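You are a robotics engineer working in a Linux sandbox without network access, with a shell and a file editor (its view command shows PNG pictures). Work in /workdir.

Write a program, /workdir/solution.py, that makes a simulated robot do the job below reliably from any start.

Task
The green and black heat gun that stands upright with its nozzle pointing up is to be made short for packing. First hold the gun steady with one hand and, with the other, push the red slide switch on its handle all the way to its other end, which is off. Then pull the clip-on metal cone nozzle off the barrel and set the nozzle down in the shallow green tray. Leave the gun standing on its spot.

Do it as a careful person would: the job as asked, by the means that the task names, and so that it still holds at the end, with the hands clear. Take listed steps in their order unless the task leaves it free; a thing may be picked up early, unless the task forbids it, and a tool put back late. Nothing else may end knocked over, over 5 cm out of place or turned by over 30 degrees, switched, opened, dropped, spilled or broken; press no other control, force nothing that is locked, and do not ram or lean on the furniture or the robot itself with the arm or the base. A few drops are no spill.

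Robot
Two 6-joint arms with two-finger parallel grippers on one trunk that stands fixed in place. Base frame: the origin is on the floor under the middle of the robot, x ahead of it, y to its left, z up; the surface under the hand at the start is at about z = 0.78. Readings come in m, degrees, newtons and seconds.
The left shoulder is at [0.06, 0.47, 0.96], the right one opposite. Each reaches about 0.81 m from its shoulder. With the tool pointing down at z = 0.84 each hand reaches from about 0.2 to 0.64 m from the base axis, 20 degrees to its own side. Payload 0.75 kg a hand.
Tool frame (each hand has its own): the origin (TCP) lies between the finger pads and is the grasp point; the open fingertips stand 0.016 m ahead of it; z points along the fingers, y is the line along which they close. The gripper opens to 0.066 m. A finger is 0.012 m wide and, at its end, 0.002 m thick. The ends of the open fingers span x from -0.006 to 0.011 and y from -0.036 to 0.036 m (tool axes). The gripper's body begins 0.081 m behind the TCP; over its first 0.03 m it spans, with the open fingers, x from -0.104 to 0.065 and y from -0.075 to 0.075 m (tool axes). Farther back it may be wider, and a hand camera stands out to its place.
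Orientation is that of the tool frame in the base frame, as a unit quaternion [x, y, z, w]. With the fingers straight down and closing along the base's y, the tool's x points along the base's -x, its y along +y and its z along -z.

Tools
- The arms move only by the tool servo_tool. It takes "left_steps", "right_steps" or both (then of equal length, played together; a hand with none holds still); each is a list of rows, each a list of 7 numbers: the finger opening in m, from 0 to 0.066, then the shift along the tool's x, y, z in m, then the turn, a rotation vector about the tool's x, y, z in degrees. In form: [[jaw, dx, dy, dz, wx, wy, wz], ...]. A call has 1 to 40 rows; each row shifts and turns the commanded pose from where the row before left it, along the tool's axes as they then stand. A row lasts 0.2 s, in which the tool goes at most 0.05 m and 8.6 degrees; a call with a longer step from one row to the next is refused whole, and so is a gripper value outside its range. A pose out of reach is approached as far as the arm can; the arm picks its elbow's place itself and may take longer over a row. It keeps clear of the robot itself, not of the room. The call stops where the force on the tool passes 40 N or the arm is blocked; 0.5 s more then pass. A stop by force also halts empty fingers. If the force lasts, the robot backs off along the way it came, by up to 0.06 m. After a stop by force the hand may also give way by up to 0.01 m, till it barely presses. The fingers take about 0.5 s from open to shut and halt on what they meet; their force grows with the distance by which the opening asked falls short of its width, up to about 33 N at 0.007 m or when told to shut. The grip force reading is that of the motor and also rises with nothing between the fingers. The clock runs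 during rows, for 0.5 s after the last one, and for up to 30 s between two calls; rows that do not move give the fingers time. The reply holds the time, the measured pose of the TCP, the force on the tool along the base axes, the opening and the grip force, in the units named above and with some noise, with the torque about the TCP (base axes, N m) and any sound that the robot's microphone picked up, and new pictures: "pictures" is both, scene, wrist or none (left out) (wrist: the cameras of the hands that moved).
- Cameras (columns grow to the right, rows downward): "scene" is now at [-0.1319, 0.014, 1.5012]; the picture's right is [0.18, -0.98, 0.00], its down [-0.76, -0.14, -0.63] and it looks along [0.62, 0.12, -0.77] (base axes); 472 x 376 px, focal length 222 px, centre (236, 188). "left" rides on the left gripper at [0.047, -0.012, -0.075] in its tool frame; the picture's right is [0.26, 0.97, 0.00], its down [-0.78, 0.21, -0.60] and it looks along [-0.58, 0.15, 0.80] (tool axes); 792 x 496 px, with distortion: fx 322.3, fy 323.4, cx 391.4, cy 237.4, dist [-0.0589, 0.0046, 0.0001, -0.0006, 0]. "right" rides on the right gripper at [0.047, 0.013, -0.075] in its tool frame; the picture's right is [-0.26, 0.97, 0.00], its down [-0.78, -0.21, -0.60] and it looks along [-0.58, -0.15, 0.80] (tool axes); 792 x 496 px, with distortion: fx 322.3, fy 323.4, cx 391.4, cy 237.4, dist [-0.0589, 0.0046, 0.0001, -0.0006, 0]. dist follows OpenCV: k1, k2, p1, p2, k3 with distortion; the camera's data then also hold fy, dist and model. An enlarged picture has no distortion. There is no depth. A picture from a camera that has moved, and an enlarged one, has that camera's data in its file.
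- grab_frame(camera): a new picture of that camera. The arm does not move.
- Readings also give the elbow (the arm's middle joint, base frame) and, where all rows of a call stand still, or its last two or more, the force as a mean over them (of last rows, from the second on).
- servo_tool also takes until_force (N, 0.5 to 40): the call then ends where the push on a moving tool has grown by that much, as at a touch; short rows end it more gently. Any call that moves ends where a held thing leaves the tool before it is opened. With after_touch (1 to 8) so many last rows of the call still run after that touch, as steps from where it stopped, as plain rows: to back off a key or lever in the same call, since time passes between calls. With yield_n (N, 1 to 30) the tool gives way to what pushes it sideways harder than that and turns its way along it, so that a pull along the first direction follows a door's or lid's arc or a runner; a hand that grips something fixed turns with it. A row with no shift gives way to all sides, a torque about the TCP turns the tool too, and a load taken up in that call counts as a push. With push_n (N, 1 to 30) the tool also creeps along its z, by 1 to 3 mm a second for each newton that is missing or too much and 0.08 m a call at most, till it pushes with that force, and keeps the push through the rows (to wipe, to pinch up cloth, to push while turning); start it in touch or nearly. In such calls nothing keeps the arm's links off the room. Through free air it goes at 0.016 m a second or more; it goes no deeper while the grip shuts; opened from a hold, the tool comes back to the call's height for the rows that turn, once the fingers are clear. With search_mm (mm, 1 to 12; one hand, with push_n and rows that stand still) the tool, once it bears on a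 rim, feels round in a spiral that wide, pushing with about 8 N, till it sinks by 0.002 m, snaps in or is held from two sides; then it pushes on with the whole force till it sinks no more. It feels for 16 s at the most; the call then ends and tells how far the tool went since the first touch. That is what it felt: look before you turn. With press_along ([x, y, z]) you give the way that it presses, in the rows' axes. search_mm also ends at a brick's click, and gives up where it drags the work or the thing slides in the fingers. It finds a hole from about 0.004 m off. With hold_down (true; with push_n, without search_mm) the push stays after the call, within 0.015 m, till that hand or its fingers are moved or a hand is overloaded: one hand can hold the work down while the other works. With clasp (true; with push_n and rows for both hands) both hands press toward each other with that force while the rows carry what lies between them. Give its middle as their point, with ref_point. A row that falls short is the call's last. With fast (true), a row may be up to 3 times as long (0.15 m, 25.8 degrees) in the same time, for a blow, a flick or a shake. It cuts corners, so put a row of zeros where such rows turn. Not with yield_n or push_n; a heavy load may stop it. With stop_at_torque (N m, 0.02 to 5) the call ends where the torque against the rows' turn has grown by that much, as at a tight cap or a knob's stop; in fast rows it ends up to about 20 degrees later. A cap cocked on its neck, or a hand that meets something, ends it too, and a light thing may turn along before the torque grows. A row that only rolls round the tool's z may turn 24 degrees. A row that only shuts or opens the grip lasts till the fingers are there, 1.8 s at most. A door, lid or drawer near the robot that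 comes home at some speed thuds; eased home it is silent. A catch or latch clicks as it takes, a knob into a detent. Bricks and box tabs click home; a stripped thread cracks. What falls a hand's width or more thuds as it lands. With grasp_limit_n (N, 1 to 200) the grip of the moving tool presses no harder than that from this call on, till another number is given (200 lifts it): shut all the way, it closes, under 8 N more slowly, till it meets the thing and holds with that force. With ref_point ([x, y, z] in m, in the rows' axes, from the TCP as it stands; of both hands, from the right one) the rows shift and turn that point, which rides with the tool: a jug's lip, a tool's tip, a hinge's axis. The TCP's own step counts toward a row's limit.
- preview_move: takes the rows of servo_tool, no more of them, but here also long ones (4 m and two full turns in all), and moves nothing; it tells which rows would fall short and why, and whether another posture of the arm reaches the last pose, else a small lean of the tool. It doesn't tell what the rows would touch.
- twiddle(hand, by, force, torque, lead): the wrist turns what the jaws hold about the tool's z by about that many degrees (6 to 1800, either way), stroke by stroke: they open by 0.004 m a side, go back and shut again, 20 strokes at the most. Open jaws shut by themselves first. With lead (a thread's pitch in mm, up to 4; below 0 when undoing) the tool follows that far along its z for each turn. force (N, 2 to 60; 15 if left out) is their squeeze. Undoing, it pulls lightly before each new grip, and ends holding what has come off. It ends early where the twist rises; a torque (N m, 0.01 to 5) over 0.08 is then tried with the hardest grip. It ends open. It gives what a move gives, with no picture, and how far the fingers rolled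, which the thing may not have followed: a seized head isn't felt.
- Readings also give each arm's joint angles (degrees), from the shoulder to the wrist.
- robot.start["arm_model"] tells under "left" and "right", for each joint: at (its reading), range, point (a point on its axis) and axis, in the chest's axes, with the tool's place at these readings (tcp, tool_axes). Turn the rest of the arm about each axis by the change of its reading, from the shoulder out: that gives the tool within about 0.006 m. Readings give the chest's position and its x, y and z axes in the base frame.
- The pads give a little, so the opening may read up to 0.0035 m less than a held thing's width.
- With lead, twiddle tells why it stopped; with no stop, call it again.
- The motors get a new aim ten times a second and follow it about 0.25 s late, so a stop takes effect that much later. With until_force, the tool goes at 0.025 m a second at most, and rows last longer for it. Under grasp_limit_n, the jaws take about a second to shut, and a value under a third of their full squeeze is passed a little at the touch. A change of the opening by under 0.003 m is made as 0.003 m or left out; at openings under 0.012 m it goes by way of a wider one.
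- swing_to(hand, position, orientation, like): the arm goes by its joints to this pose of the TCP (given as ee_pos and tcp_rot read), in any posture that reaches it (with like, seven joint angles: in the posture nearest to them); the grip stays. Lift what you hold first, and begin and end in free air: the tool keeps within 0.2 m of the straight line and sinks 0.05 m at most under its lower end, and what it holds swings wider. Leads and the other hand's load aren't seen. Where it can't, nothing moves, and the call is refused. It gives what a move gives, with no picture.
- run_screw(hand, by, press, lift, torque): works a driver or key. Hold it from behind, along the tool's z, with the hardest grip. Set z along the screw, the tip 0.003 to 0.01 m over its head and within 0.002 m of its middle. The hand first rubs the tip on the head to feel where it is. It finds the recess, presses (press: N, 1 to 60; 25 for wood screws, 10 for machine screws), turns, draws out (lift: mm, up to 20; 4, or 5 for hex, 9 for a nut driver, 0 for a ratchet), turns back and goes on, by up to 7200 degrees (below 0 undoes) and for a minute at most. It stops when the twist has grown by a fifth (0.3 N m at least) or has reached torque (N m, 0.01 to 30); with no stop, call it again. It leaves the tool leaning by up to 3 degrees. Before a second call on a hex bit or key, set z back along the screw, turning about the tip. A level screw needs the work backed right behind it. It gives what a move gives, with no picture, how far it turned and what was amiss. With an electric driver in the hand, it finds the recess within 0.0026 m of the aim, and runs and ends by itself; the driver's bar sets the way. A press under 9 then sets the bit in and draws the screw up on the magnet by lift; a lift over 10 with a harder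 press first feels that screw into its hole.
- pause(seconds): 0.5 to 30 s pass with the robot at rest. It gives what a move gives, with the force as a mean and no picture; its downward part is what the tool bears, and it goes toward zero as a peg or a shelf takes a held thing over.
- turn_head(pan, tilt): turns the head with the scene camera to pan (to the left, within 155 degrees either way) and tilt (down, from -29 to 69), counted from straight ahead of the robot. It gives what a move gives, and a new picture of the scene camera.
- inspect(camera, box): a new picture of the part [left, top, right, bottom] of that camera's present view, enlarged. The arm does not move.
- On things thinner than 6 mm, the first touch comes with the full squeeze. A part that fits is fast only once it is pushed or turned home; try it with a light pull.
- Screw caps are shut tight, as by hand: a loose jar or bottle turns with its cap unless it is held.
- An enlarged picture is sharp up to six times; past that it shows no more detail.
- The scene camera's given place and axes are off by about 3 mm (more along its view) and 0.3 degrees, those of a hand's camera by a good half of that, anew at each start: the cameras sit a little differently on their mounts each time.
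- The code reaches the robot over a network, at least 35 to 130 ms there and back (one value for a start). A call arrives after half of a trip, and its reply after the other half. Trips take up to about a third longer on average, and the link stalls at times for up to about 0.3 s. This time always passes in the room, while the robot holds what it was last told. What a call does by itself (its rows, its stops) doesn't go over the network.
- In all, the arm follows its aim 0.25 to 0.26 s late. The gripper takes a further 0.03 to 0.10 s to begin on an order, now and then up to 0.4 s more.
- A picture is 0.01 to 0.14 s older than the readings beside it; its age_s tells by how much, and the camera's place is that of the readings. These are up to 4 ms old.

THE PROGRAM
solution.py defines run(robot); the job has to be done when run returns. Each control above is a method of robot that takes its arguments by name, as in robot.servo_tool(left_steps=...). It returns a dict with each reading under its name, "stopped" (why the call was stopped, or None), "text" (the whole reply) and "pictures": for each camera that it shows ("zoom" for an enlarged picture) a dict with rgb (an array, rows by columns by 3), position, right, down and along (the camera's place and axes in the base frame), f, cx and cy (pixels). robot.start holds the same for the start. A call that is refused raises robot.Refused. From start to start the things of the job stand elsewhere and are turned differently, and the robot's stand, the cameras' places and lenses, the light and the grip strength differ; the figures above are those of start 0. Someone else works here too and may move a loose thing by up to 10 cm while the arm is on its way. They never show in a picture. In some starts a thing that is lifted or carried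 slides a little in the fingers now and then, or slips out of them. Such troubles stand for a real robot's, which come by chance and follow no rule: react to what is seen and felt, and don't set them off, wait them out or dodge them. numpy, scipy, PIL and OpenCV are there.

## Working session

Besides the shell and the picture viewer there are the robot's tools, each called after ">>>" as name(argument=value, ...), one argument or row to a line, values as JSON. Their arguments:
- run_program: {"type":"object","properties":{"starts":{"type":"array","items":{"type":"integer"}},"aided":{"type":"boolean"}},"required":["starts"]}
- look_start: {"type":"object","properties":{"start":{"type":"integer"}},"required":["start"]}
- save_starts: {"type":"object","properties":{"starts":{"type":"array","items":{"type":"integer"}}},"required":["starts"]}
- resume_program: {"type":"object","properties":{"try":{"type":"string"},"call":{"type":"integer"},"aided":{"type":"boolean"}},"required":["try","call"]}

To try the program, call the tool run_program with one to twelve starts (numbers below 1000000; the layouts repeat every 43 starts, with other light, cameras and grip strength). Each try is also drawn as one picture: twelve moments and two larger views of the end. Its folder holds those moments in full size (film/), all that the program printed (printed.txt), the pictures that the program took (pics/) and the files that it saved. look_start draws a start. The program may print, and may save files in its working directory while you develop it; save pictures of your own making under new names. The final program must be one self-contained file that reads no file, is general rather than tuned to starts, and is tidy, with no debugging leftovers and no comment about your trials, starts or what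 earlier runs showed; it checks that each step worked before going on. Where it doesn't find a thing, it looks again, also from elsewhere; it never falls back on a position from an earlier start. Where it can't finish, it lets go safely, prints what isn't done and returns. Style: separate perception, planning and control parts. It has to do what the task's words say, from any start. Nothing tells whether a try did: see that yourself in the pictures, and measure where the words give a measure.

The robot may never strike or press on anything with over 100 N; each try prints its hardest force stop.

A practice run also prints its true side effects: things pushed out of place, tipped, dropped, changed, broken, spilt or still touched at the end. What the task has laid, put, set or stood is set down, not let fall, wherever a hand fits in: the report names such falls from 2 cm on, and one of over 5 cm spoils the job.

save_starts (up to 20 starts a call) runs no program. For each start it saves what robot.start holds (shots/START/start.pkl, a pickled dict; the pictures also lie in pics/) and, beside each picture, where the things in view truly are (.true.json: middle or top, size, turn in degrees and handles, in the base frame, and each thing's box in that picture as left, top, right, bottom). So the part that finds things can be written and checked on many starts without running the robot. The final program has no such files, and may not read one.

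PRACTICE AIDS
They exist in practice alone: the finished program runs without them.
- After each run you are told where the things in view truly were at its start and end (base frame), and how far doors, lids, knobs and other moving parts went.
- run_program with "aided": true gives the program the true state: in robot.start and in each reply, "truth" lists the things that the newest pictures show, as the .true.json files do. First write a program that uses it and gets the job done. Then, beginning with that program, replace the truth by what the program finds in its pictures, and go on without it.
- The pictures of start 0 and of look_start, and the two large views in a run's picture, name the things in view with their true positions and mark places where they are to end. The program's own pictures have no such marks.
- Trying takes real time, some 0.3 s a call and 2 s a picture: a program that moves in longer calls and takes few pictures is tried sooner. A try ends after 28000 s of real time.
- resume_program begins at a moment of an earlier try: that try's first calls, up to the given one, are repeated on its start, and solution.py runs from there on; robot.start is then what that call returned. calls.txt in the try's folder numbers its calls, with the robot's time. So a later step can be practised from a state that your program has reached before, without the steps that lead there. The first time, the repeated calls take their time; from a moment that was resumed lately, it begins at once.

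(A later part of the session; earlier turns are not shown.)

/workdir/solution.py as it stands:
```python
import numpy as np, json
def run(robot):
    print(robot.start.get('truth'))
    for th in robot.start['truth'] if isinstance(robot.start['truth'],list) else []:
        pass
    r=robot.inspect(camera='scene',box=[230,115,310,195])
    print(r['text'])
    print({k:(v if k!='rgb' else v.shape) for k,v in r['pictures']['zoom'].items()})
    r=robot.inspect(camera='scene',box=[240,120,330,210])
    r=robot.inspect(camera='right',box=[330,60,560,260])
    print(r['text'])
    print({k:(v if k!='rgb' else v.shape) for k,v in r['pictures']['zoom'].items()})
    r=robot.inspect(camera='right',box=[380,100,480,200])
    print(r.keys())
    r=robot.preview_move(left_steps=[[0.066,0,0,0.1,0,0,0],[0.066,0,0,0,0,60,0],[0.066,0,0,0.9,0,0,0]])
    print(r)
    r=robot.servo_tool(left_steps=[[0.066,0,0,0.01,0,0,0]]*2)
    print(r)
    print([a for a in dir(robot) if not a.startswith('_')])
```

```bash
cd /workdir; ls -R runs/003_start1 | head -60; head -c 5000 runs/003_start1/printed.txt; cat runs/003_start1/calls.txt
```

```text
runs/003_start1:
calls.txt
film
film.png
pics
printed.txt
solution.py

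runs/003_start1/film:
00_0s.png
01_0s.png
02_0s.png
03_0s.png
04_0s.png
05_0s.png
06_2s.png
07_2s.png
08_2s.png
09_2s.png
10_2s.png
11_2s.png

runs/003_start1/pics:
000_left.json
000_left.png
000_right.json
000_right.png
000_scene.json
000_scene.png
001_zoom.json
001_zoom.png
002_zoom.json
002_zoom.png
003_zoom.json
003_zoom.png
004_zoom.json
004_zoom.png
[{'name': 'standing heat gun', 'centre': [0.406, -0.252, 0.906], 'size': [0.072, 0.202, 0.252], 'yaw': -3.0, 'tilt': 0, 'foot_top_z': [0.78, 1.032]}, {'name': 'standing heat gun switch', 'centre': [0.406, -0.263, 0.868], 'handles': [[0.406, -0.264, 0.87]], 'moves': 'slides', 'axis': [-0.05, -0.92, -0.4], 'now': 0.016, 'shut_open': [0.0, 0.016]}, {'name': 'clip-on cone nozzle', 'centre': [0.41, -0.187, 1.046], 'size': [0.04, 0.04, 0.06], 'yaw': -3.0, 'tilt': 0, 'foot_top_z': [1.016, 1.076]}, {'name': 'passed tray', 'top': [0.384, 0.221, 0.784], 'size': [0.228, 0.158], 'yaw': 40.0}]
4.70 times; it has an f, cx and cy of its own
{'position': array([-0.1355, -0.0033,  1.4949]), 'right': array([-0.0462, -0.9989,  0.    ]), 'down': array([-0.8234,  0.0381, -0.5662]), 'along': array([ 0.5656, -0.0262, -0.8243]), 'f': 874.4, 'cx': 76.2, 'cy': 343.1, 'age_s': 0.027, 'rgb': (376, 472, 3)}
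2.42 times; it has an f, cx and cy of its own
{'position': array([ 0.2633, -0.268 ,  1.234 ]), 'right': array([ 0.2552,  0.9669, -0.007 ]), 'down': array([ 0.7794, -0.2014,  0.5932]), 'along': array([ 0.5722, -0.1568, -0.805 ]), 'f': 778.7, 'cx': 260.3, 'cy': 442.8, 'age_s': 0.028, 'rgb': (498, 792, 3)}
dict_keys(['stopped', 'text', '4.89 times; it has an f, cx and cy of its own', 'truth', 'pictures'])
{'stopped': None, 'text': 'left hand would fall short: row 2, 3 (row 2: joint 5 at its end (1 is at the shoulder); short by 0.001 m and 14.0 degrees; no clear posture reaches the last pose from here; it does with the tool turned by [5.0, -11.0, -9.0] degrees about the base axes)', 'left hand would fall short': 'row 2, 3 (row 2: joint 5 at its end (1 is at the shoulder); short by 0.001 m and 14.0 degrees; no clear posture reaches the last pose from here; it does with the tool turned by [5.0, -11.0, -9.0] degrees about the base axes)', 'truth': [{'name': 'standing heat gun', 'centre': [0.406, -0.252, 0.906], 'size': [0.072, 0.202, 0.252], 'yaw': -3.0, 'tilt': 0, 'foot_top_z': [0.78, 1.032]}, {'name': 'standing heat gun switch', 'centre': [0.406, -0.263, 0.868], 'handles': [[0.406, -0.264, 0.87]], 'moves': 'slides', 'axis': [-0.05, -0.92, -0.4], 'now': 0.016, 'shut_open': [0.0, 0.016]}, {'name': 'clip-on cone nozzle', 'centre': [0.41, -0.187, 1.046], 'size': [0.04, 0.04, 0.06], 'yaw': -3.0, 'tilt': 0, 'foot_top_z': [1.016, 1.076]}, {'name': 'passed tray', 'top': [0.384, 0.221, 0.784], 'size': [0.228, 0.158], 'yaw': 40.0}], 'pictures': {}}
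{'stopped': None, 'text': "clock: 1.5\nleft_ee_pos: [0.3029, 0.4698, 1.1371]\nleft_tcp_rot: [-0.001, 1.0, 0.001, -0.012]\nleft_contact_force: [12.4, -1.3, 10.0]\nleft_ft_torque: [0.01, 0.31, -0.01]\nleft_grip_width: 0.0659\nleft_grip_force: 0.0\nleft_joint angles: [0.1, -19.3, 0.0, 95.1, -0.1, 105.7, 0.1]\nleft_elbow: [0.0171, 0.4701, 1.2629]\nright_ee_pos: [0.3108, -0.2806, 1.1592]\nright_tcp_rot: [0.0, 1.0, -0.003, -0.003]\nright_contact_force: [-3.5, -2.8, -5.4]\nright_ft_torque: [0.2, -0.4, -0.05]\nright_grip_width: 0.0659\nright_grip_force: 0.0\nright_joint angles: [37.1, -5.4, 0.0, 77.0, 0.0, 108.9, 37.0]\nright_elbow: [0.085, -0.4509, 1.2641]\nleft joints allow a turn about the tool's z of: [170.0, -170.0]\nchest position: [-0.0002, 0.0, 0.9601]\nchest axes: [[1.0, 0.0, 0.0], [0.0, 1.0, 0.0], [0.0, 0.0, 1.0]]\nhead pan, tilt: [-2.6, 55.5]", 'clock': 1.5, 'left_ee_pos': [0.3029, 0.4698, 1.1371], 'left_tcp_rot': [-0.001, 1.0, 0.001, -0.012], 'left_contact_force': [12.4, -1.3, 10.0], 'left_ft_torque': [0.01, 0.31, -0.01], 'left_grip_width': 0.0659, 'left_grip_force': 0.0, 'left_joint angles': [0.1, -19.3, 0.0, 95.1, -0.1, 105.7, 0.1], 'left_elbow': [0.0171, 0.4701, 1.2629], 'right_ee_pos': [0.3108, -0.2806, 1.1592], 'right_tcp_rot': [0.0, 1.0, -0.003, -0.003], 'right_contact_force': [-3.5, -2.8, -5.4], 'right_ft_torque': [0.2, -0.4, -0.05], 'right_grip_width': 0.0659, 'right_grip_force': 0.0, 'right_joint angles': [37.1, -5.4, 0.0, 77.0, 0.0, 108.9, 37.0], 'right_elbow': [0.085, -0.4509, 1.2641], "left joints allow a turn about the tool's z of": [170.0, -170.0], 'chest position': [-0.0002, 0.0, 0.9601], 'chest axes': [[1.0, 0.0, 0.0], [0.0, 1.0, 0.0], [0.0, 0.0, 1.0]], 'head pan, tilt': [-2.6, 55.5], 'truth': [{'name': 'standing heat gun', 'centre': [0.406, -0.252, 0.906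], 'size': [0.072, 0.202, 0.252], 'yaw': -3.0, 'tilt': 0, 'foot_top_z': [0.78, 1.032]}, {'name': 'standing heat gun switch', 'centre': [0.406, -0.263, 0.868], 'handles': [[0.406, -0.264, 0.87]], 'moves': 'slides', 'axis': [-0.05, -0.92, -0.4], 'now': 0.016, 'shut_open': [0.0, 0.016]}, {'name': 'clip-on cone nozzle', 'centre': [0.41, -0.187, 1.046], 'size': [0.04, 0.04, 0.06], 'yaw': -3.0, 'tilt': 0, 'foot_top_z': [1.016, 1.076]}, {'name': 'passed tray', 'top': [0.384, 0.221, 0.784], 'size': [0.228, 0.158], 'yaw': 40.0}, {'name': 'passed tray', 'centre': [0.384, 0.221, 0.795], 'size': [0.24, 0.17, 0.03], 'yaw': 40.0, 'tilt': 0, 'foot_top_z': [0.78, 0.81]}], 'pictures': {}}
['Refused', 'start']
1 0.1 s inspect
2 0.2 s inspect
3 0.2 s inspect
4 0.4 s inspect
5 0.5 s preview_move
6 1.5 s servo_tool
```

View /workdir/runs/003_start1/pics/001_zoom.png

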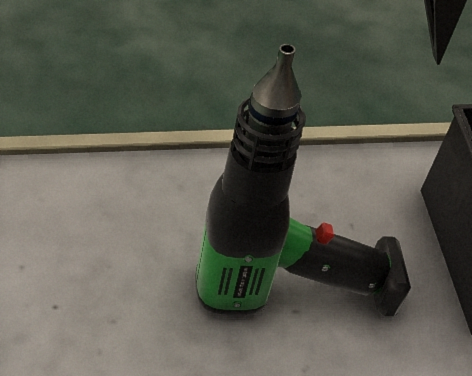

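View /workdir/runs/003_start1/pics/003_zoom.png

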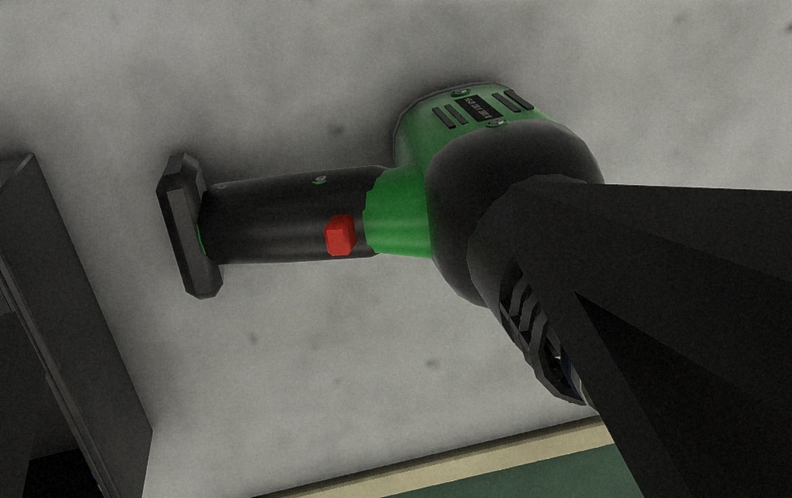

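View /workdir/runs/003_start1/pics/004_zoom.png

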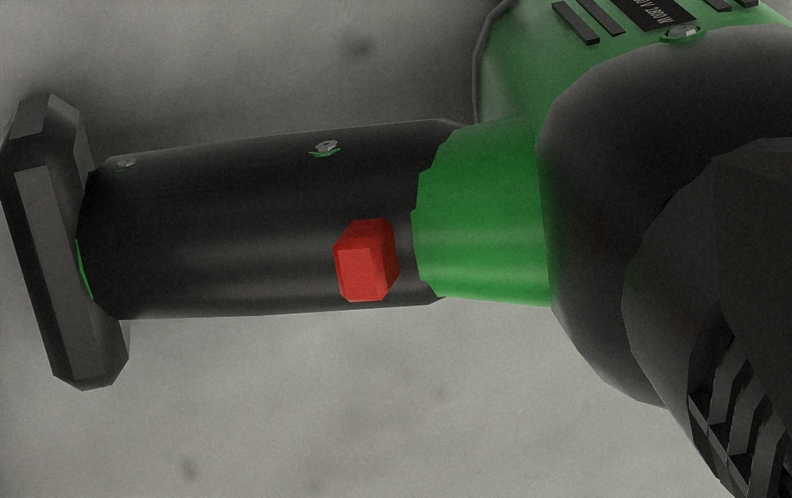

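View /workdir/runs/003_start1/film.png

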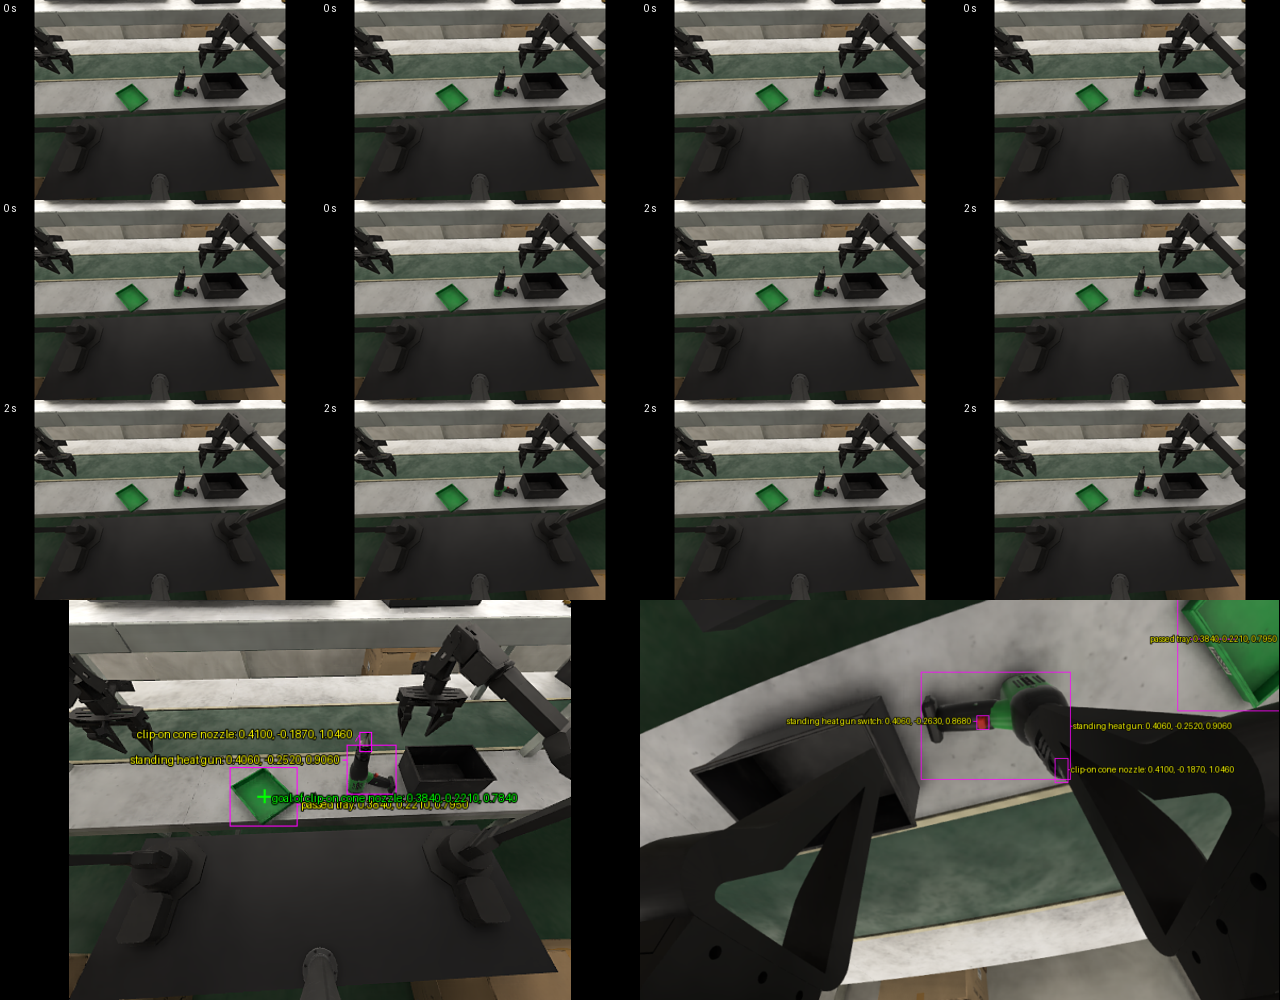

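```bash
cd /workdir; cat > k0.py <<'E'
import pickle,numpy as np
from scipy.spatial.transform import Rotation as Ro
np.set_printoptions(precision=4,suppress=True)
for st in (0,1,8):
  s=pickle.load(open(f'shots/{st}/start.pkl','rb'))
  for h in ('left','right'):
    m=s['arm_model'][h]
    P=np.array(m['point']);A=np.array(m['axis']);tcp=np.array(m['tcp']);R=np.array(m['tool_axes']).T
    for j in range(7):
        if j==2: continue
        r=Ro.from_rotvec(A[j]/np.linalg.norm(A[j])*np.radians(-m['at'][j])).as_matrix()
        P[j+1:]=(P[j+1:]-P[j])@r.T+P[j];A[j+1:]=A[j+1:]@r.T;tcp=r@(tcp-P[j])+P[j];R=r@R
    if st==0: print(h,'\n',np.c_[P,A],tcp,'\n',R)
    else: print(st,h,P[3],P[5],tcp)
E
python3 k0.py
```

```text
left 
 [[ 0.06    0.47   -0.048   0.      0.     -1.    ]
 [ 0.06    0.47    0.     -0.      1.      0.    ]
 [ 0.06    0.47    0.      0.      0.      0.    ]
 [ 0.1196  0.47    0.3    -0.      1.      0.    ]
 [ 0.1195  0.47    0.4999  0.     -0.     -1.    ]
 [ 0.1196  0.47    0.6     0.      1.     -0.    ]
 [ 0.1196  0.47    0.7047 -0.     -0.     -1.    ]] [0.1195 0.47   0.7997] 
 [[ 1.      0.0008 -0.0008]
 [-0.0007  1.      0.    ]
 [ 0.0008 -0.      1.    ]]
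right 
 [[ 0.06   -0.47   -0.0481  0.      0.      1.    ]
 [ 0.06   -0.47    0.     -0.0001  1.      0.    ]
 [ 0.06   -0.47    0.      0.      0.      0.    ]
 [ 0.1196 -0.4701  0.3    -0.0001  1.     -0.    ]
 [ 0.1196 -0.47    0.5     0.0001 -0.      1.    ]
 [ 0.1196 -0.47    0.6    -0.0001  1.     -0.    ]
 [ 0.1197 -0.47    0.7047  0.0002  0.      1.    ]] [ 0.1196 -0.47    0.7997] 
 [[ 1.     -0.0008 -0.0006]
 [ 0.0009  1.      0.    ]
 [ 0.0006 -0.      1.    ]]
1 left [0.1195 0.47   0.3   ] [0.1195 0.47   0.5999] [0.1195 0.47   0.7996]
1 right [ 0.1196 -0.4699  0.3   ] [ 0.1196 -0.47    0.6   ] [ 0.1195 -0.47    0.7997]
8 left [0.1195 0.4701 0.3   ] [0.1194 0.47   0.6   ] [0.1193 0.47   0.7997]
8 right [ 0.1195 -0.47    0.3   ] [ 0.1194 -0.47    0.5999] [ 0.1193 -0.47    0.7996]
```

```bash
mkdir -p /workdir/parts /workdir/exp; cd /workdir; cat > parts/00_head.py <<'E'
import numpy as np
import cv2
from scipy.spatial.transform import Rotation
from scipy.optimize import least_squares
from scipy import ndimage

UP = np.array([0.0, 0.0, 1.0])


def unit(v):
    v = np.asarray(v, float)
    return v / np.linalg.norm(v, axis=-1, keepdims=True)


def rot(vec):
    """Rotation matrix of a rotation vector in radians."""
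    return Rotation.from_rotvec(vec).as_matrix()


def rotvec(matrix):
    return Rotation.from_matrix(matrix).as_rotvec()


def pose(position, matrix=None):
    T = np.eye(4)
    T[:3, 3] = position
    if matrix is not None:
        T[:3, :3] = matrix
    return T


def inv(T):
    return pose(-T[:3, :3].T @ T[:3, 3], T[:3, :3].T)


def apply(T, points):
    return np.asarray(points, float) @ T[:3, :3].T + T[:3, 3]


def shifted(T, shift):
    """The pose T moved by a shift in base axes."""
    return pose(T[:3, 3] + shift, T[:3, :3])


def backed(T, distance):
    """The tool pose T drawn back along its fingers."""
    return shifted(T, -distance * T[:3, 2])


def tool_axes(azimuth, pitch, roll):
    """Fingers toward azimuth, pitched down; at roll 0 they close level with the camera below (radians)."""
    z = np.array([np.cos(pitch) * np.cos(azimuth), np.cos(pitch) * np.sin(azimuth), -np.sin(pitch)])
    y = np.array([-np.sin(azimuth), np.cos(azimuth), 0.0])
    x = np.cross(y, z)
    c, s = np.cos(roll), np.sin(roll)
    return np.column_stack([c * x + s * y, c * y - s * x, z])
E
cat > parts/10_kin.py <<'E'


class Kinematics:
    """One arm: waist, shoulder, elbow and a spherical wrist. Angles are in radians."""
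    UPPER, FORE, HAND = np.array([0.0596, 0.3]), 0.3, 0.1997

    def __init__(self, model, chest):
        used = [j for j, (lo, hi) in enumerate(model['range']) if hi > lo]
        self.used = used
        self.limits = np.radians(np.array(model['range'])[used])
        self.shoulder = np.array(model['point'][1]) + chest
        self.sign = float(np.sign(model['axis'][0][2]))

    def from_reading(self, degrees):
        return np.radians(np.array(degrees)[self.used])

    def to_reading(self, q):
        out = np.zeros(7)
        out[self.used] = np.degrees(q)
        return out.tolist()

    @staticmethod
    def _rz(a):
        c, s = np.cos(a), np.sin(a)
        return np.array([[c, -s, 0], [s, c, 0], [0, 0, 1.0]])

    @staticmethod
    def _ry(a):
        c, s = np.cos(a), np.sin(a)
        return np.array([[c, 0, s], [0, 1.0, 0], [-s, 0, c]])

    def forward(self, q):
        """Tool pose, elbow and wrist."""
        upper = self._rz(self.sign * q[0]) @ self._ry(q[1])
        elbow = self.shoulder + upper @ [self.UPPER[0], 0, self.UPPER[1]]
        fore = upper @ self._ry(q[2])
        wrist = elbow + self.FORE * fore[:, 2]
        R = fore @ self._rz(self.sign * q[3]) @ self._ry(q[4]) @ self._rz(self.sign * q[5])
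        return pose(wrist + self.HAND * R[:, 2], R), elbow, wrist

    def solutions(self, T, margin=0.0):
        """Elbow-up postures that reach the tool pose T with this margin to the joints' ends."""
        d = T[:3, 3] - self.HAND * T[:3, 2] - self.shoulder
        upper, lean = np.hypot(*self.UPPER), np.arctan2(*self.UPPER)
        span = np.linalg.norm(d)
        cos_bend = (span ** 2 - upper ** 2 - self.FORE ** 2) / (2 * upper * self.FORE)
        if abs(cos_bend) > 1:
            return []
        bend, waist = np.arccos(cos_bend), np.arctan2(d[1], d[0])
        lift = np.arctan2(np.hypot(d[0], d[1]), d[2]) - lean - np.arctan2(
            self.FORE * np.sin(bend), upper + self.FORE * cos_bend)
        W = (self._rz(waist) @ self._ry(lift + bend + lean)).T @ T[:3, :3]
        found = []
        for s in (1, -1):
            q = np.array([self.sign * waist, lift, bend + lean,
                          self.sign * np.arctan2(s * W[1, 2], s * W[0, 2]),
                          s * np.arccos(np.clip(W[2, 2], -1, 1)),
                          self.sign * np.arctan2(s * W[2, 1], -s * W[2, 0])])
            if np.all(q > self.limits[:, 0] + margin) and np.all(q < self.limits[:, 1] - margin):
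                found.append(q)
        return found

    def nearest(self, T, like, margin=0.0):
        found = self.solutions(T, margin)
        return min(found, key=lambda q: np.abs(q - like).sum()) if found else None
E
cat > build.sh <<'E'
#!/bin/bash
# usage: build.sh files... -> solution.py
cd /workdir; cat "$@" > solution.py; python3 -m py_compile solution.py
E
chmod +x build.sh
cat > exp/t0.py <<'E'
import pickle
np.set_printoptions(precision=4,suppress=True)
for st in (0,1,8):
  s=pickle.load(open(f'shots/{st}/start.pkl','rb'))
  for h in ('left','right'):
    k=Kinematics(s['arm_model'][h],np.array(s['chest position']))
    q=k.from_reading(s[h+'_joint angles'])
    T,e,w=k.forward(q)
    Tm=pose(s[h+'_ee_pos'],Rotation.from_quat(s[h+'_tcp_rot']).as_matrix())
    print(T[:3,3]-Tm[:3,3],np.degrees(rotvec(T[:3,:3].T@Tm[:3,:3])),np.degrees(k.nearest(Tm,q)-q))
E
cat parts/00_head.py parts/10_kin.py exp/t0.py > /tmp/t.py; python3 /tmp/t.py
```

```text
[-0.0001  0.0001  0.0005] [-0.0562  0.0388  0.0146] [-0.0042  0.0402  0.0378  0.0051 -0.0098 -0.0169]
[-0.0001  0.0004  0.0001] [-0.0357 -0.002  -0.0001] [-0.0422 -0.2234  0.4047  0.0181 -0.2132 -0.0329]
[0.0002 0.0001 0.0003] [-0.0189  0.0586 -0.0825] [ 0.0418 -0.0194  0.0843 -0.0194 -0.0062  0.1181]
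[-0.0003 -0.0002  0.0003] [-0.0333  0.002   0.0679] [-0.0199  0.0509 -0.0002  0.0292 -0.0691  0.0575]
[-0.0005  0.0002  0.0001] [-0.0014 -0.1708 -0.0854] [ 0.0527 -0.025   0.0478 -0.0004 -0.1936  0.138 ]
[-0.0003 -0.0001  0.0003] [ 0.0276  0.0567 -0.0146] [ 0.0191  0.0805 -0.0006 -0.0106 -0.0177  0.0009]
```

```bash
cd /workdir; cat > exp/base.py <<'E'

np.set_printoptions(precision=4, suppress=True, linewidth=200)
import pickle
def truth_of(reply):
    out={}
    for th in reply.get('truth',[]):
        out[th['name']+('T' if 'top' in th else '')]=th
    return out
class A:
    def __init__(s, robot, name):
        s.robot, s.name = robot, name
        s.k = Kinematics(robot.start['arm_model'][name], np.array(robot.start['chest position'])) if 'arm_model' in robot.start else None
        s.upd(robot.start); s.cmd = s.T.copy(); s.jaw = 0.066
    def upd(s, r):
        n=s.name; s.r=r
        s.T = pose(r[n+'_ee_pos'], Rotation.from_quat(r[n+'_tcp_rot']).as_matrix())
        s.q = np.radians(np.array(r[n+'_joint angles'])[[0,1,3,4,5,6]]); s.F=np.array(r[n+'_contact_force']); s.w=r[n+'_grip_width']
    def rep(s, tag=''):
        print(f'{tag:12s}{s.name} t={s.r["clock"]} pos',s.T[:3,3],'err mm',np.round(1000*(s.T[:3,3]-s.cmd[:3,3]),1),'deg',np.round(np.degrees(rotvec(s.T[:3,:3]@s.cmd[:3,:3].T)),1),'F',s.F,'tq',s.r[s.name+'_ft_torque'],'w',s.w,s.r[s.name+'_grip_force'],'q',np.round(np.degrees(s.q)),s.r['stopped'] or '')
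    def swing(s, T, like=None):
        q = s.k.nearest(T, s.q if like is None else like)
        if q is None: print('no ik'); return False
        try:
            r = s.robot.swing_to(hand=s.name, position=T[:3,3].tolist(), orientation=Rotation.from_matrix(T[:3,:3]).as_quat().tolist(), like=s.k.to_reading(q))
        except s.robot.Refused as e:
            print('refused', e); return False
        s.upd(r); s.cmd=T.copy(); s.rep('swing'); return True
    def rows(s, T, step=0.02, jaw=None, n=None):
        if jaw is not None: s.jaw=jaw
        dp=T[:3,3]-s.cmd[:3,3]; dr=rotvec(s.cmd[:3,:3].T@T[:3,:3])
        n=n or int(max(1,np.ceil(np.linalg.norm(dp)/step),np.ceil(np.degrees(np.linalg.norm(dr))/6)))
        rows=[]
        for i in range(n):
            R=s.cmd[:3,:3]@rot(dr*i/n)
            rows.append([s.jaw,*(R.T@dp/n).tolist(),*np.degrees(dr/n).tolist()])
        return rows
    def go(s, T, step=0.02, jaw=None, n=None, tag='go', still=0, **kw):
        rows=s.rows(T,step,jaw,n)+[[s.jaw,0,0,0,0,0,0]]*still
        r=s.robot.servo_tool(**{s.name+'_steps':rows},**kw); s.upd(r); s.cmd=T.copy(); s.rep(tag); return r
    def by(s, d, **kw): return s.go(shifted(s.cmd,np.array(d,float)),**kw)
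E
cat > exp/e1.py <<'E'
def run(robot):
    tr=truth_of(robot.start); n=np.array(tr['clip-on cone nozzle']['centre'])
    L,R=A(robot,'left'),A(robot,'right')
    for i in range(3): L.by([0,0,0],n=3)
    for d in ([0,0.002,0],[0,0.002,0],[0,0.002,0],[0,0.02,0],[0,0.002,0],[0,-0.002,0],[0,-0.002,0],[0,-0.002,0],[0,-0.002,0],[0,0,0.002],[0,0,0.002],[0,0,0.002],[0,0,0.002],[0,0,-0.002],[0,0,-0.002],[0,0,-0.002],[0,0,-0.002]): L.by(d,tag=str(d))
    for a in (L,R):
        d=n-a.k.shoulder; az=np.arctan2(d[1],d[0])
        T=backed(pose([n[0],n[1],0.96],tool_axes(az,np.radians(20),0)),0.18)
        a.swing(T)
    print(L.r['text'])
    robot.grab_frame(camera='scene')
    robot.inspect(camera='scene',box=[230,115,330,225])
    for a in (L,R):
        robot.grab_frame(camera=a.name)
        d=n-a.k.shoulder; az=np.arctan2(d[1],d[0])
        for pitch,roll,back,z in ((35,0,0.15,0.9),(35,0,0.10,0.98),(0,170,0.15,0.98)):
            T=backed(pose([n[0],n[1],z],tool_axes(az,np.radians(pitch),np.radians(roll))),back)
            if a.swing(T): robot.grab_frame(camera=a.name)
    robot.grab_frame(camera='scene')
E
./build.sh parts/00_head.py parts/10_kin.py exp/base.py exp/e1.py
```

```text
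(no output)
```

>>> run_program(
  starts=[0],
  aided=true,
)

```text
start 0: the program ran to its end; ended at 34 s after 39 calls; force stops 0; side effects: none; picture: runs/004_start0/film.png
truly, at the start (base frame, m): standing heat gun middle [0.431, -0.027, 0.906], turned -74.0 degrees; standing heat gun switch middle [0.42, -0.03, 0.868], slid to 0.016 (shut 0.0, open 0.016); clip-on cone nozzle middle [0.493, -0.009, 1.046], turned -74.0 degrees; passed tray top [0.36, 0.246, 0.784], turned 5.0 degrees; passed tray middle [0.36, 0.246, 0.795], turned 5.0 degrees
truly, at the end (base frame, m): standing heat gun middle [0.431, -0.027, 0.906], turned -74.0 degrees; standing heat gun switch middle [0.42, -0.03, 0.868], slid to 0.016 (shut 0.0, open 0.016); clip-on cone nozzle middle [0.493, -0.009, 1.046], turned -74.0 degrees; passed tray top [0.36, 0.246, 0.784], turned 5.0 degrees; passed tray middle [0.36, 0.246, 0.795], turned 5.0 degrees; parts tray middle [0.39, -0.419, 0.84], turned 89.0 degrees
truly, parts that move: standing heat gun switch slides from 0 (shut) to 16 (open) mm: 16 at the start, 16 to 16 on the way, 16 at the end
, 0.23, -0.03] w 0.0659 0.1 q [ 58.   6.  62.  -0. 112.  58.] 
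[0, 0, -0.002]left t=16.3 pos [0.2557 0.1583 1.1592] err mm [ 0.4 -0.1  1. ] deg [-0.1 -0.1 -0. ] F [ 5.  -7.8  9.6] tq [0.3, 0.23, 0.0] w 0.0659 0.0 q [ 58.   6.  63.  -0. 111.  58.] 
swing       left t=19.5 pos [0.3797 0.1139 1.0041] err mm [  0.1  -2.6 -17.5] deg [ 1.6  1.9 -0.1] F [  9.9 -12.4  -2.4] tq [0.32, 0.24, -0.01] w 0.0659 0.0 q [ 48.  -1. 128.  -1. -15.   1.] 
swing       right t=22.9 pos [ 0.3771 -0.1298  1.0053] err mm [ -0.1   2.5 -16.3] deg [-1.6  1.6  0.1] F [ 9.9 11.2 -2.5] tq [-0.36, 0.24, 0.09] w 0.0659 0.0 q [ 47.  -3. 131.   0. -15.  -0.] 
clock: 19.5
left_ee_pos: [0.3797, 0.1139, 1.0041]
left_tcp_rot: [0.337, 0.76, -0.228, 0.507]
left_contact_force: [9.9, -12.4, -2.4]
left_ft_torque: [0.32, 0.24, -0.01]
left_grip_width: 0.0659
left_grip_force: 0.0
left_joint angles: [48.0, -1.0, 0.0, 128.0, -0.9, -14.5, 1.0]
left_elbow: [0.0961, 0.43, 1.261]
right_ee_pos: [0.2778, -0.0864, 1.1571]
right_tcp_rot: [0.0, 1.0, -0.005, -0.002]
right_contact_force: [1.7, 1.5, 1.3]
right_ft_torque: [-0.07, 0.13, 0.06]
right_grip_width: 0.0659
right_grip_force: 0.1
right_joint angles: [60.5, 26.3, 0.0, 32.7, -0.1, 121.6, 60.4]
right_elbow: [0.1522, -0.308, 1.2029]
chest position: [-0.0001, 0.0001, 0.9601]
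chest axes: [[1.0, 0.0, 0.0], [0.0, 1.0, 0.0], [0.0, 0.0, 1.0]]
head pan, tilt: [10.5, 50.7]
swing       left t=24.3 pos [0.4087 0.0854 0.9796] err mm [-1.9  3.3 -6.4] deg [0.4 0.4 0.1] F [-8.6 11.  -1.1] tq [-0.3, -0.23, 0.0] w 0.0659 0.1 q [ 48.   8. 113.  -1.   5.   1.] 
swing       left t=25.4 pos [0.4366 0.055  1.0294] err mm [-1.5  3.2 -8. ] deg [0.4 0.6 0.1] F [-9.7 12.5 -4.1] tq [-0.29, -0.2, -0.03] w 0.0659 0.0 q [48. 11. 98. -0. 17.  0.] 
swing       left t=28.4 pos [0.3931 0.1023 0.9779] err mm [ 0.7  0.  -2.1] deg [0.4 0.6 0.2] F [ 3.1 -2.1  6.9] tq [0.32, 0.31, -0.04] w 0.0659 0.0 q [  48.   15.  132.    0.  -57. -170.] 
swing       right t=29.7 pos [ 0.406  -0.1014  0.9797] err mm [-2.9 -2.9 -6.3] deg [-0.5  0.4 -0.2] F [-8.7 -9.7 -1.7] tq [0.28, -0.15, -0.01] w 0.0659 0.0 q [ 47.   5. 116.  -4.   4.   4.] 
swing       right t=30.8 pos [ 0.4344 -0.071   1.0289] err mm [-2.5 -2.3 -8.5] deg [-0.6  0.6 -0.2] F [-10.3 -10.   -3.1] tq [0.16, -0.26, 0.0] w 0.0659 0.1 q [ 47.   8. 101.  -1.  16.   1.] 
swing       right t=33.8 pos [ 0.3915 -0.1186  0.9774] err mm [ 1.2 -0.3 -2.6] deg [-0.6  0.3 -0.3] F [2.8 1.4 6. ] tq [-0.37, 0.25, 0.02] w 0.0659 0.0 q [ 47.  14. 135.   0. -58. 170.]
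```

```bash
cd /workdir; head -20 runs/004_start0/printed.txt | cut -c1-190; ls runs/004_start0/pics/*.png; cat > mont.py <<'E'
import sys
from PIL import Image, ImageDraw
# mont.py out cols scale files...
out,cols,sc=sys.argv[1],int(sys.argv[2]),float(sys.argv[3]); fs=sys.argv[4:]
ims=[Image.open(f).convert('RGB') for f in fs]
w=int(max(i.width for i in ims)*sc);h=int(max(i.height for i in ims)*sc)
W=Image.new('RGB',(w*cols,h*((len(ims)+cols-1)//cols)))
for k,(i,f) in enumerate(zip(ims,fs)):
    s=min(w/i.width,h/i.height); i=i.resize((int(i.width*s),int(i.height*s)),Image.LANCZOS)
    i=i.point(lambda v:int(255*(v/255)**0.7))
    ImageDraw.Draw(i).text((3,3),'/'.join(f.split('/')[-3::2]),fill=(255,255,0))
    W.paste(i,(w*(k%cols),h*(k//cols)))
W.save(out)
E
python3 mont.py m1.png 3 0.8 $(ls runs/004_start0/pics/*.png | tail -n +4)
```

```text
go          left t=1.2 pos [0.2554 0.1385 1.1582] err mm [0.1 0.1 0. ] deg [-0.  -0.1 -0. ] F [ 0.9  0.1 -0.4] tq [-0.1, 0.03, -0.04] w 0.0659 0.2 q [ 60.  10.  58.  -0. 113.  59.] 
go          left t=2.3 pos [0.2554 0.1385 1.1582] err mm [0.1 0.1 0. ] deg [-0.  -0.1 -0. ] F [ 0.2  0.7 -0.5] tq [-0.12, 0.02, -0.02] w 0.0659 0.1 q [ 60.  10.  58.  -0. 113.  59.] 
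go          left t=3.5 pos [0.2553 0.1384 1.1582] err mm [0. 0. 0.] deg [-0.  -0.1 -0. ] F [ 0.2 -1.3 -0.3] tq [-0.08, 0.02, -0.06] w 0.0659 0.0 q [ 60.  10.  58.  -0. 113.  59.] 
[0, 0.002, 0]left t=4.2 pos [0.2553 0.1385 1.1582] err mm [ 0.  -1.9  0. ] deg [-0.  -0.1 -0. ] F [ 4.5 -7.1  8.5] tq [0.03, 0.09, -0.04] w 0.0659 0.0 q [ 60.  10.  58.  -0. 113.  59.] 
[0, 0.002, 0]left t=5.0 pos [0.2558 0.1394 1.1553] err mm [ 0.5 -3.  -2.9] deg [0.5 0.1 0.1] F [  6.1 -13.3  10.9] tq [0.3, 0.27, 0.01] w 0.0659 0.2 q [ 59.  10.  59.  -0. 112.  59.] 
[0, 0.002, 0]left t=5.8 pos [0.2576 0.1406 1.153 ] err mm [ 2.3 -3.8 -5.2] deg [0.7 0.2 0.1] F [  8.6 -16.4  11.2] tq [0.28, 0.28, -0.01] w 0.0659 0.1 q [ 59.  10.  60.  -0. 112.  59.] 
[0, 0.02, 0]left t=6.5 pos [0.2568 0.159  1.1521] err mm [ 1.5 -5.4 -6.1] deg [0.9 0.5 0.1] F [  9.2 -15.5  12.3] tq [0.32, 0.26, 0.0] w 0.0659 0.1 q [ 58.   6.  64.  -0. 111.  58.] 
[0, 0.002, 0]left t=7.3 pos [0.2577 0.1615 1.1529] err mm [ 2.4 -4.9 -5.3] deg [0.8 0.5 0.1] F [  8.9 -16.6  11.3] tq [0.06, 0.11, 0.05] w 0.0659 0.0 q [ 57.   6.  65.  -0. 111.  57.] 
[0, -0.002, 0]left t=8.0 pos [0.2576 0.1616 1.1529] err mm [ 2.3 -2.8 -5.3] deg [0.8 0.5 0.1] F [  9.1 -14.6  11.5] tq [0.28, 0.24, -0.01] w 0.0659 0.0 q [ 57.   6.  65.  -0. 111.  57.] 
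[0, -0.002, 0]left t=8.8 pos [0.2568 0.161  1.1529] err mm [ 1.5 -1.4 -5.3] deg [ 0.8  0.5 -0. ] F [-0.5  1.1 -3.8] tq [0.04, 0.08, -0.07] w 0.0659 0.1 q [ 58.   6.  65.  -0. 111.  57.] 
[0, -0.002, 0]left t=9.5 pos [0.2562 0.1603 1.1544] err mm [ 0.9 -0.1 -3.8] deg [ 0.6  0.2 -0. ] F [-3.6  5.5 -9.2] tq [-0.09, -0.05, -0.02] w 0.0659 0.1 q [ 58.   6.  65.  -0. 111.  58.] 
[0, -0.002, 0]left t=10.3 pos [0.2553 0.1593 1.1557] err mm [ 0.   0.9 -2.5] deg [ 0.5  0.1 -0. ] F [-4.   8.5 -9.5] tq [-0.1, 0.02, -0.06] w 0.0659 0.0 q [ 58.   6.  64.  -0. 111.  58.] 
[0, 0, 0.002]left t=11.0 pos [0.2554 0.1591 1.1578] err mm [ 0.1  0.7 -2.4] deg [ 0.1 -0.1 -0. ] F [ -5.   10.1 -12.8] tq [-0.34, -0.19, -0.04] w 0.0659 0.1 q [ 58.   6.  64.  -0. 111.  58.]
[0, 0, 0.002]left t=11.8 pos [0.2557 0.159  1.1621] err mm [ 0.4  0.6 -0.1] deg [-0.2 -0.3 -0. ] F [ -7.4  12.3 -14.2] tq [-0.36, -0.19, -0.04] w 0.0659 0.0 q [ 58.   6.  63.  -0. 112.  58.]
[0, 0, 0.002]left t=12.5 pos [0.2548 0.1599 1.1662] err mm [-0.5  1.5  2. ] deg [-0.3 -0.3 -0. ] F [ -7.4  14.8 -15.1] tq [-0.38, -0.16, -0.06] w 0.0659 0.1 q [ 58.   6.  62.  -0. 112.  58.]
[0, 0, 0.002]left t=13.3 pos [0.2546 0.1601 1.1684] err mm [-0.7  1.7  2.2] deg [-0.3 -0.3 -0. ] F [ -8.1  14.4 -14.9] tq [-0.36, -0.18, -0.04] w 0.0659 0.2 q [ 58.   6.  62.  -0. 113.  58.]
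[0, 0, -0.002]left t=14.1 pos [0.2546 0.1601 1.1684] err mm [-0.7  1.7  4.2] deg [-0.3 -0.3 -0. ] F [-2.6  3.7  0.2] tq [0.25, 0.23, -0.06] w 0.0659 0.1 q [ 58.   6.  62.  -0. 113.  58.] 
[0, 0, -0.002]left t=14.8 pos [0.2551 0.1593 1.1669] err mm [-0.2  0.9  4.7] deg [-0.5 -0.5 -0. ] F [ 2.  -2.4  7.8] tq [0.35, 0.29, -0.06] w 0.0659 0.1 q [ 58.   6.  62.  -0. 112.  58.] 
[0, 0, -0.002]left t=15.6 pos [0.2554 0.1585 1.1641] err mm [0.1 0.1 3.9] deg [-0.5 -0.5 -0. ] F [ 2.9 -4.3  9. ] tq [0.29, 0.23, -0.03] w 0.0659 0.1 q [ 58.   6.  62.  -0. 112.  58.] 
[0, 0, -0.002]left t=16.3 pos [0.2557 0.1583 1.1592] err mm [ 0.4 -0.1  1. ] deg [-0.1 -0.1 -0. ] F [ 5.  -7.8  9.6] tq [0.3, 0.23, 0.0] w 0.0659 0.0 q [ 58.   6.  63.  -0. 111.  58.] 
runs/004_start0/pics/000_left.png
runs/004_start0/pics/000_right.png
runs/004_start0/pics/000_scene.png
runs/004_start0/pics/027_scene.png
runs/004_start0/pics/028_zoom.png
runs/004_start0/pics/029_left.png
runs/004_start0/pics/031_left.png
runs/004_start0/pics/033_left.png
runs/004_start0/pics/036_left.png
runs/004_start0/pics/037_right.png
runs/004_start0/pics/039_right.png
runs/004_start0/pics/041_right.png
runs/004_start0/pics/044_right.png
runs/004_start0/pics/045_scene.png
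```

View /workdir/m1.png

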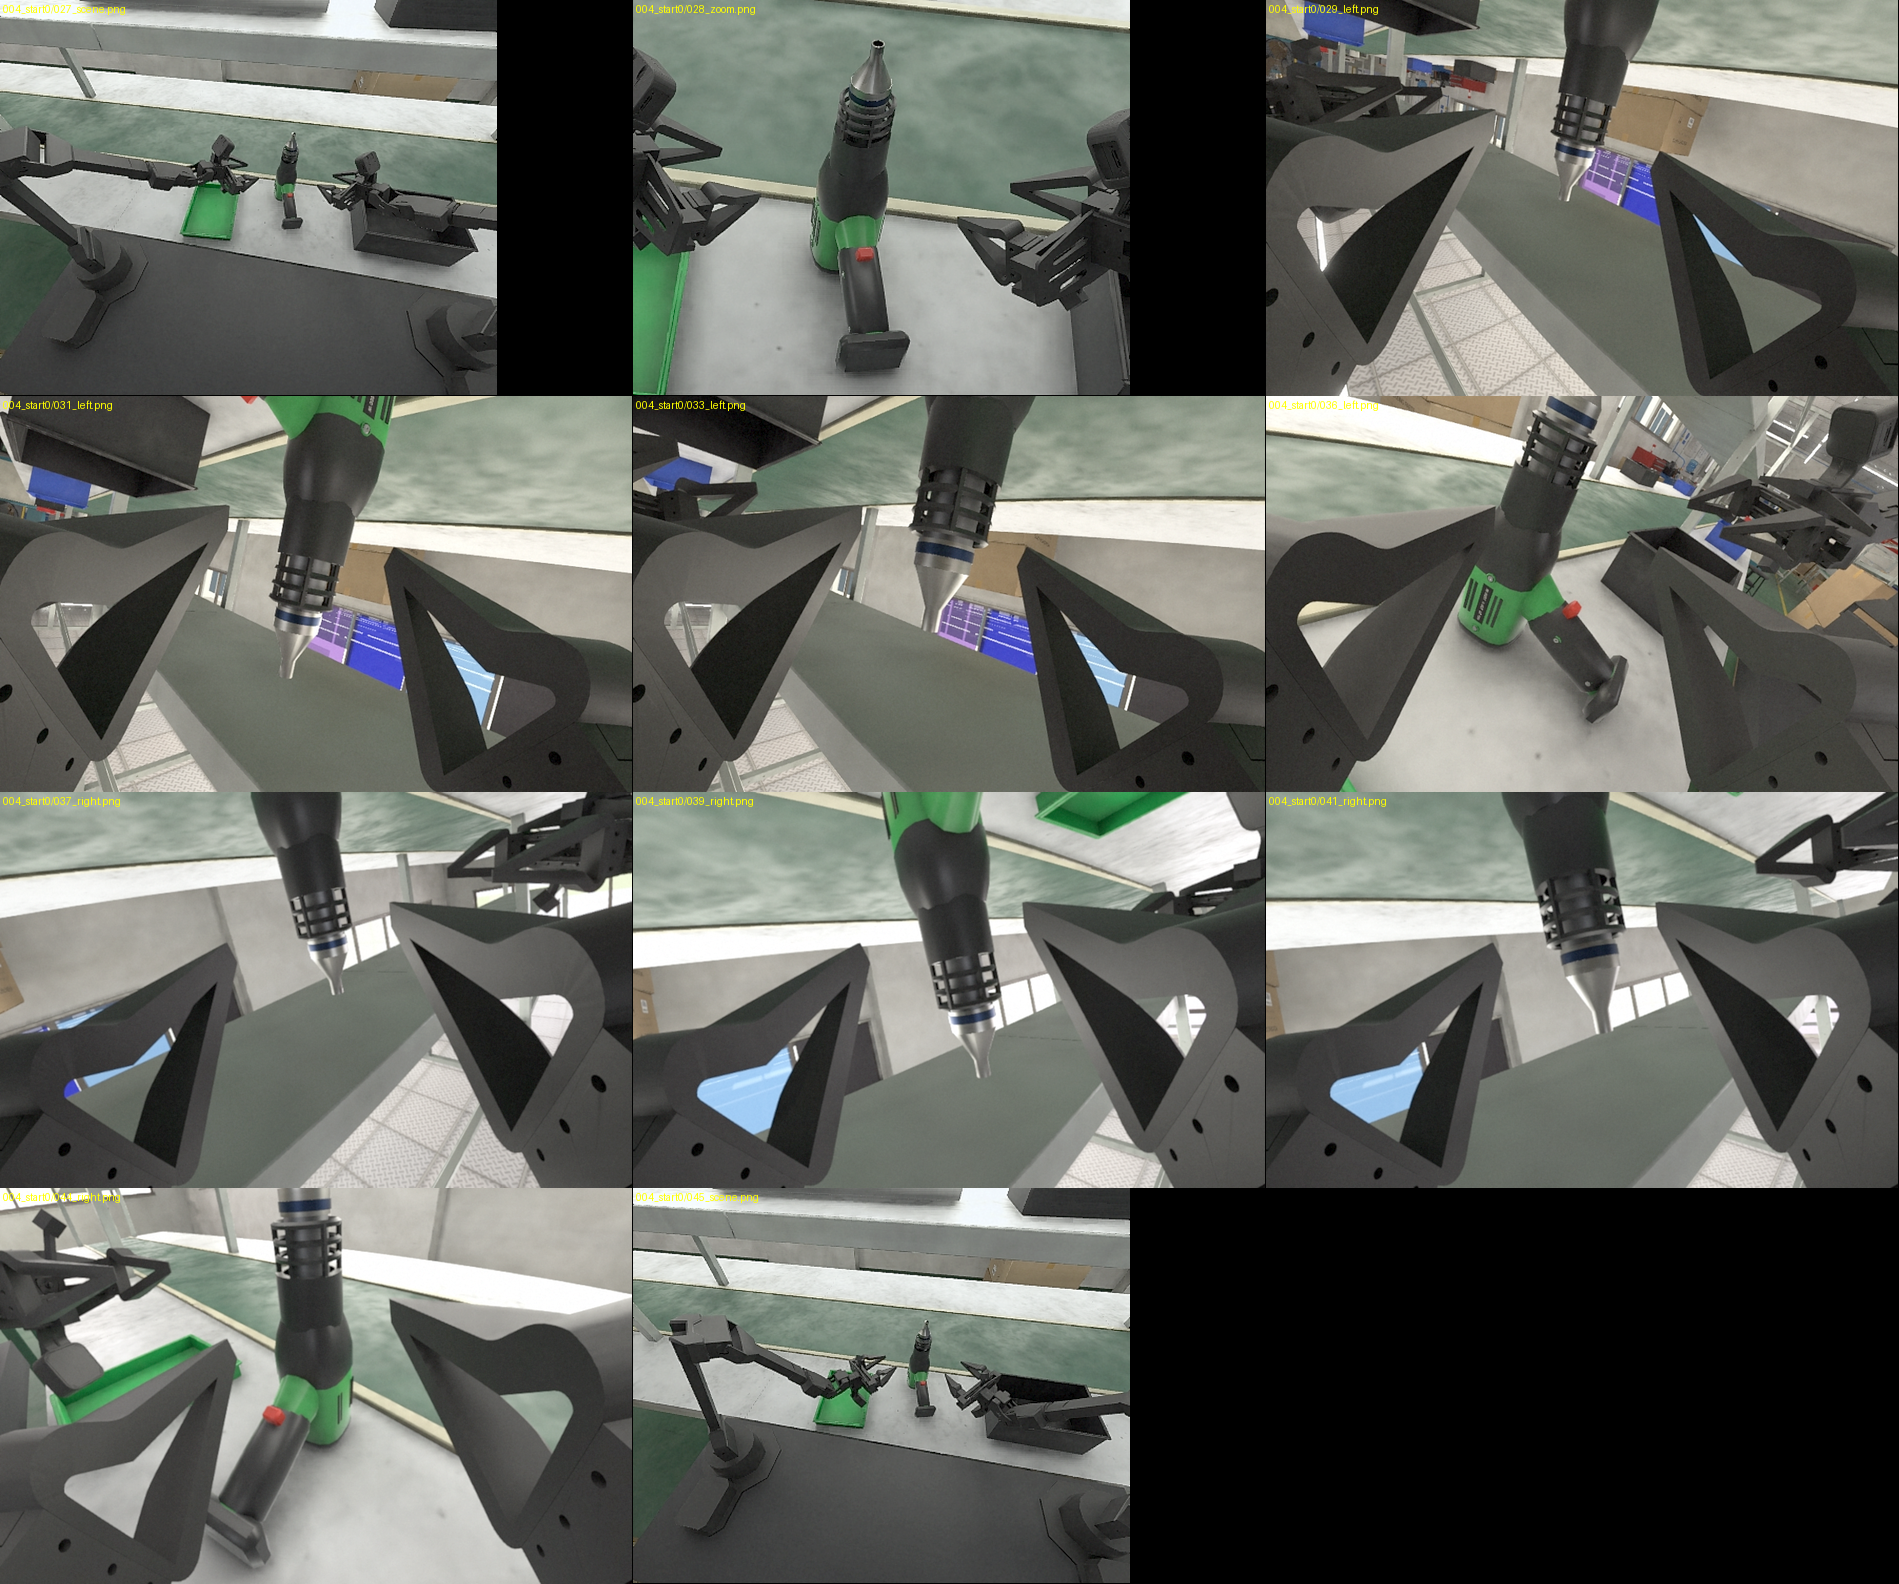

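```bash
cd /workdir; cat > exp/e2.py <<'E'
def zoom_at(robot, cam, box):
    return robot.inspect(camera=cam, box=[int(v) for v in box])
def run(robot):
    tr=truth_of(robot.start); n=np.array(tr['clip-on cone nozzle']['centre'])
    L,R=A(robot,'left'),A(robot,'right')
    # handle points to the robot; look level from both sides
    for a,az in ((L,-74),(R,80)):
        for pitch,roll,back,z in ((36,0,0.17,0.83),(36,0,0.06,1.0)):
            T=backed(pose([n[0]-0.03*(z<0.9),n[1],z],tool_axes(np.radians(az),np.radians(pitch),np.radians(roll))),back)
            if a.swing(T):
                robot.grab_frame(camera=a.name)
                zoom_at(robot,a.name,[200,0,600,300])
    # gripper portraits from the scene camera
    for a,sg in ((L,1),(R,-1)):
        a.go(backed(a.cmd,0.08))
    L.swing(pose([0.30,0.18,1.12],tool_axes(np.radians(-60),np.radians(10),0)))
    R.swing(pose([0.28,-0.12,1.10],tool_axes(np.radians(60),np.radians(10),np.radians(80))))
    robot.grab_frame(camera='scene')
    zoom_at(robot,'scene',[80,60,240,200]); zoom_at(robot,'scene',[260,60,420,200])
    robot.grab_frame(camera='left');robot.grab_frame(camera='right')
    L.by([0,0,0],jaw=0.0,n=5); robot.grab_frame(camera='left'); zoom_at(robot,'left',[300,80,500,240])
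    R.by([0,0,0],jaw=0.0,n=5); robot.grab_frame(camera='right'); zoom_at(robot,'right',[300,80,500,240])
E
./build.sh parts/00_head.py parts/10_kin.py exp/base.py exp/e2.py
```

```text
(no output)
```

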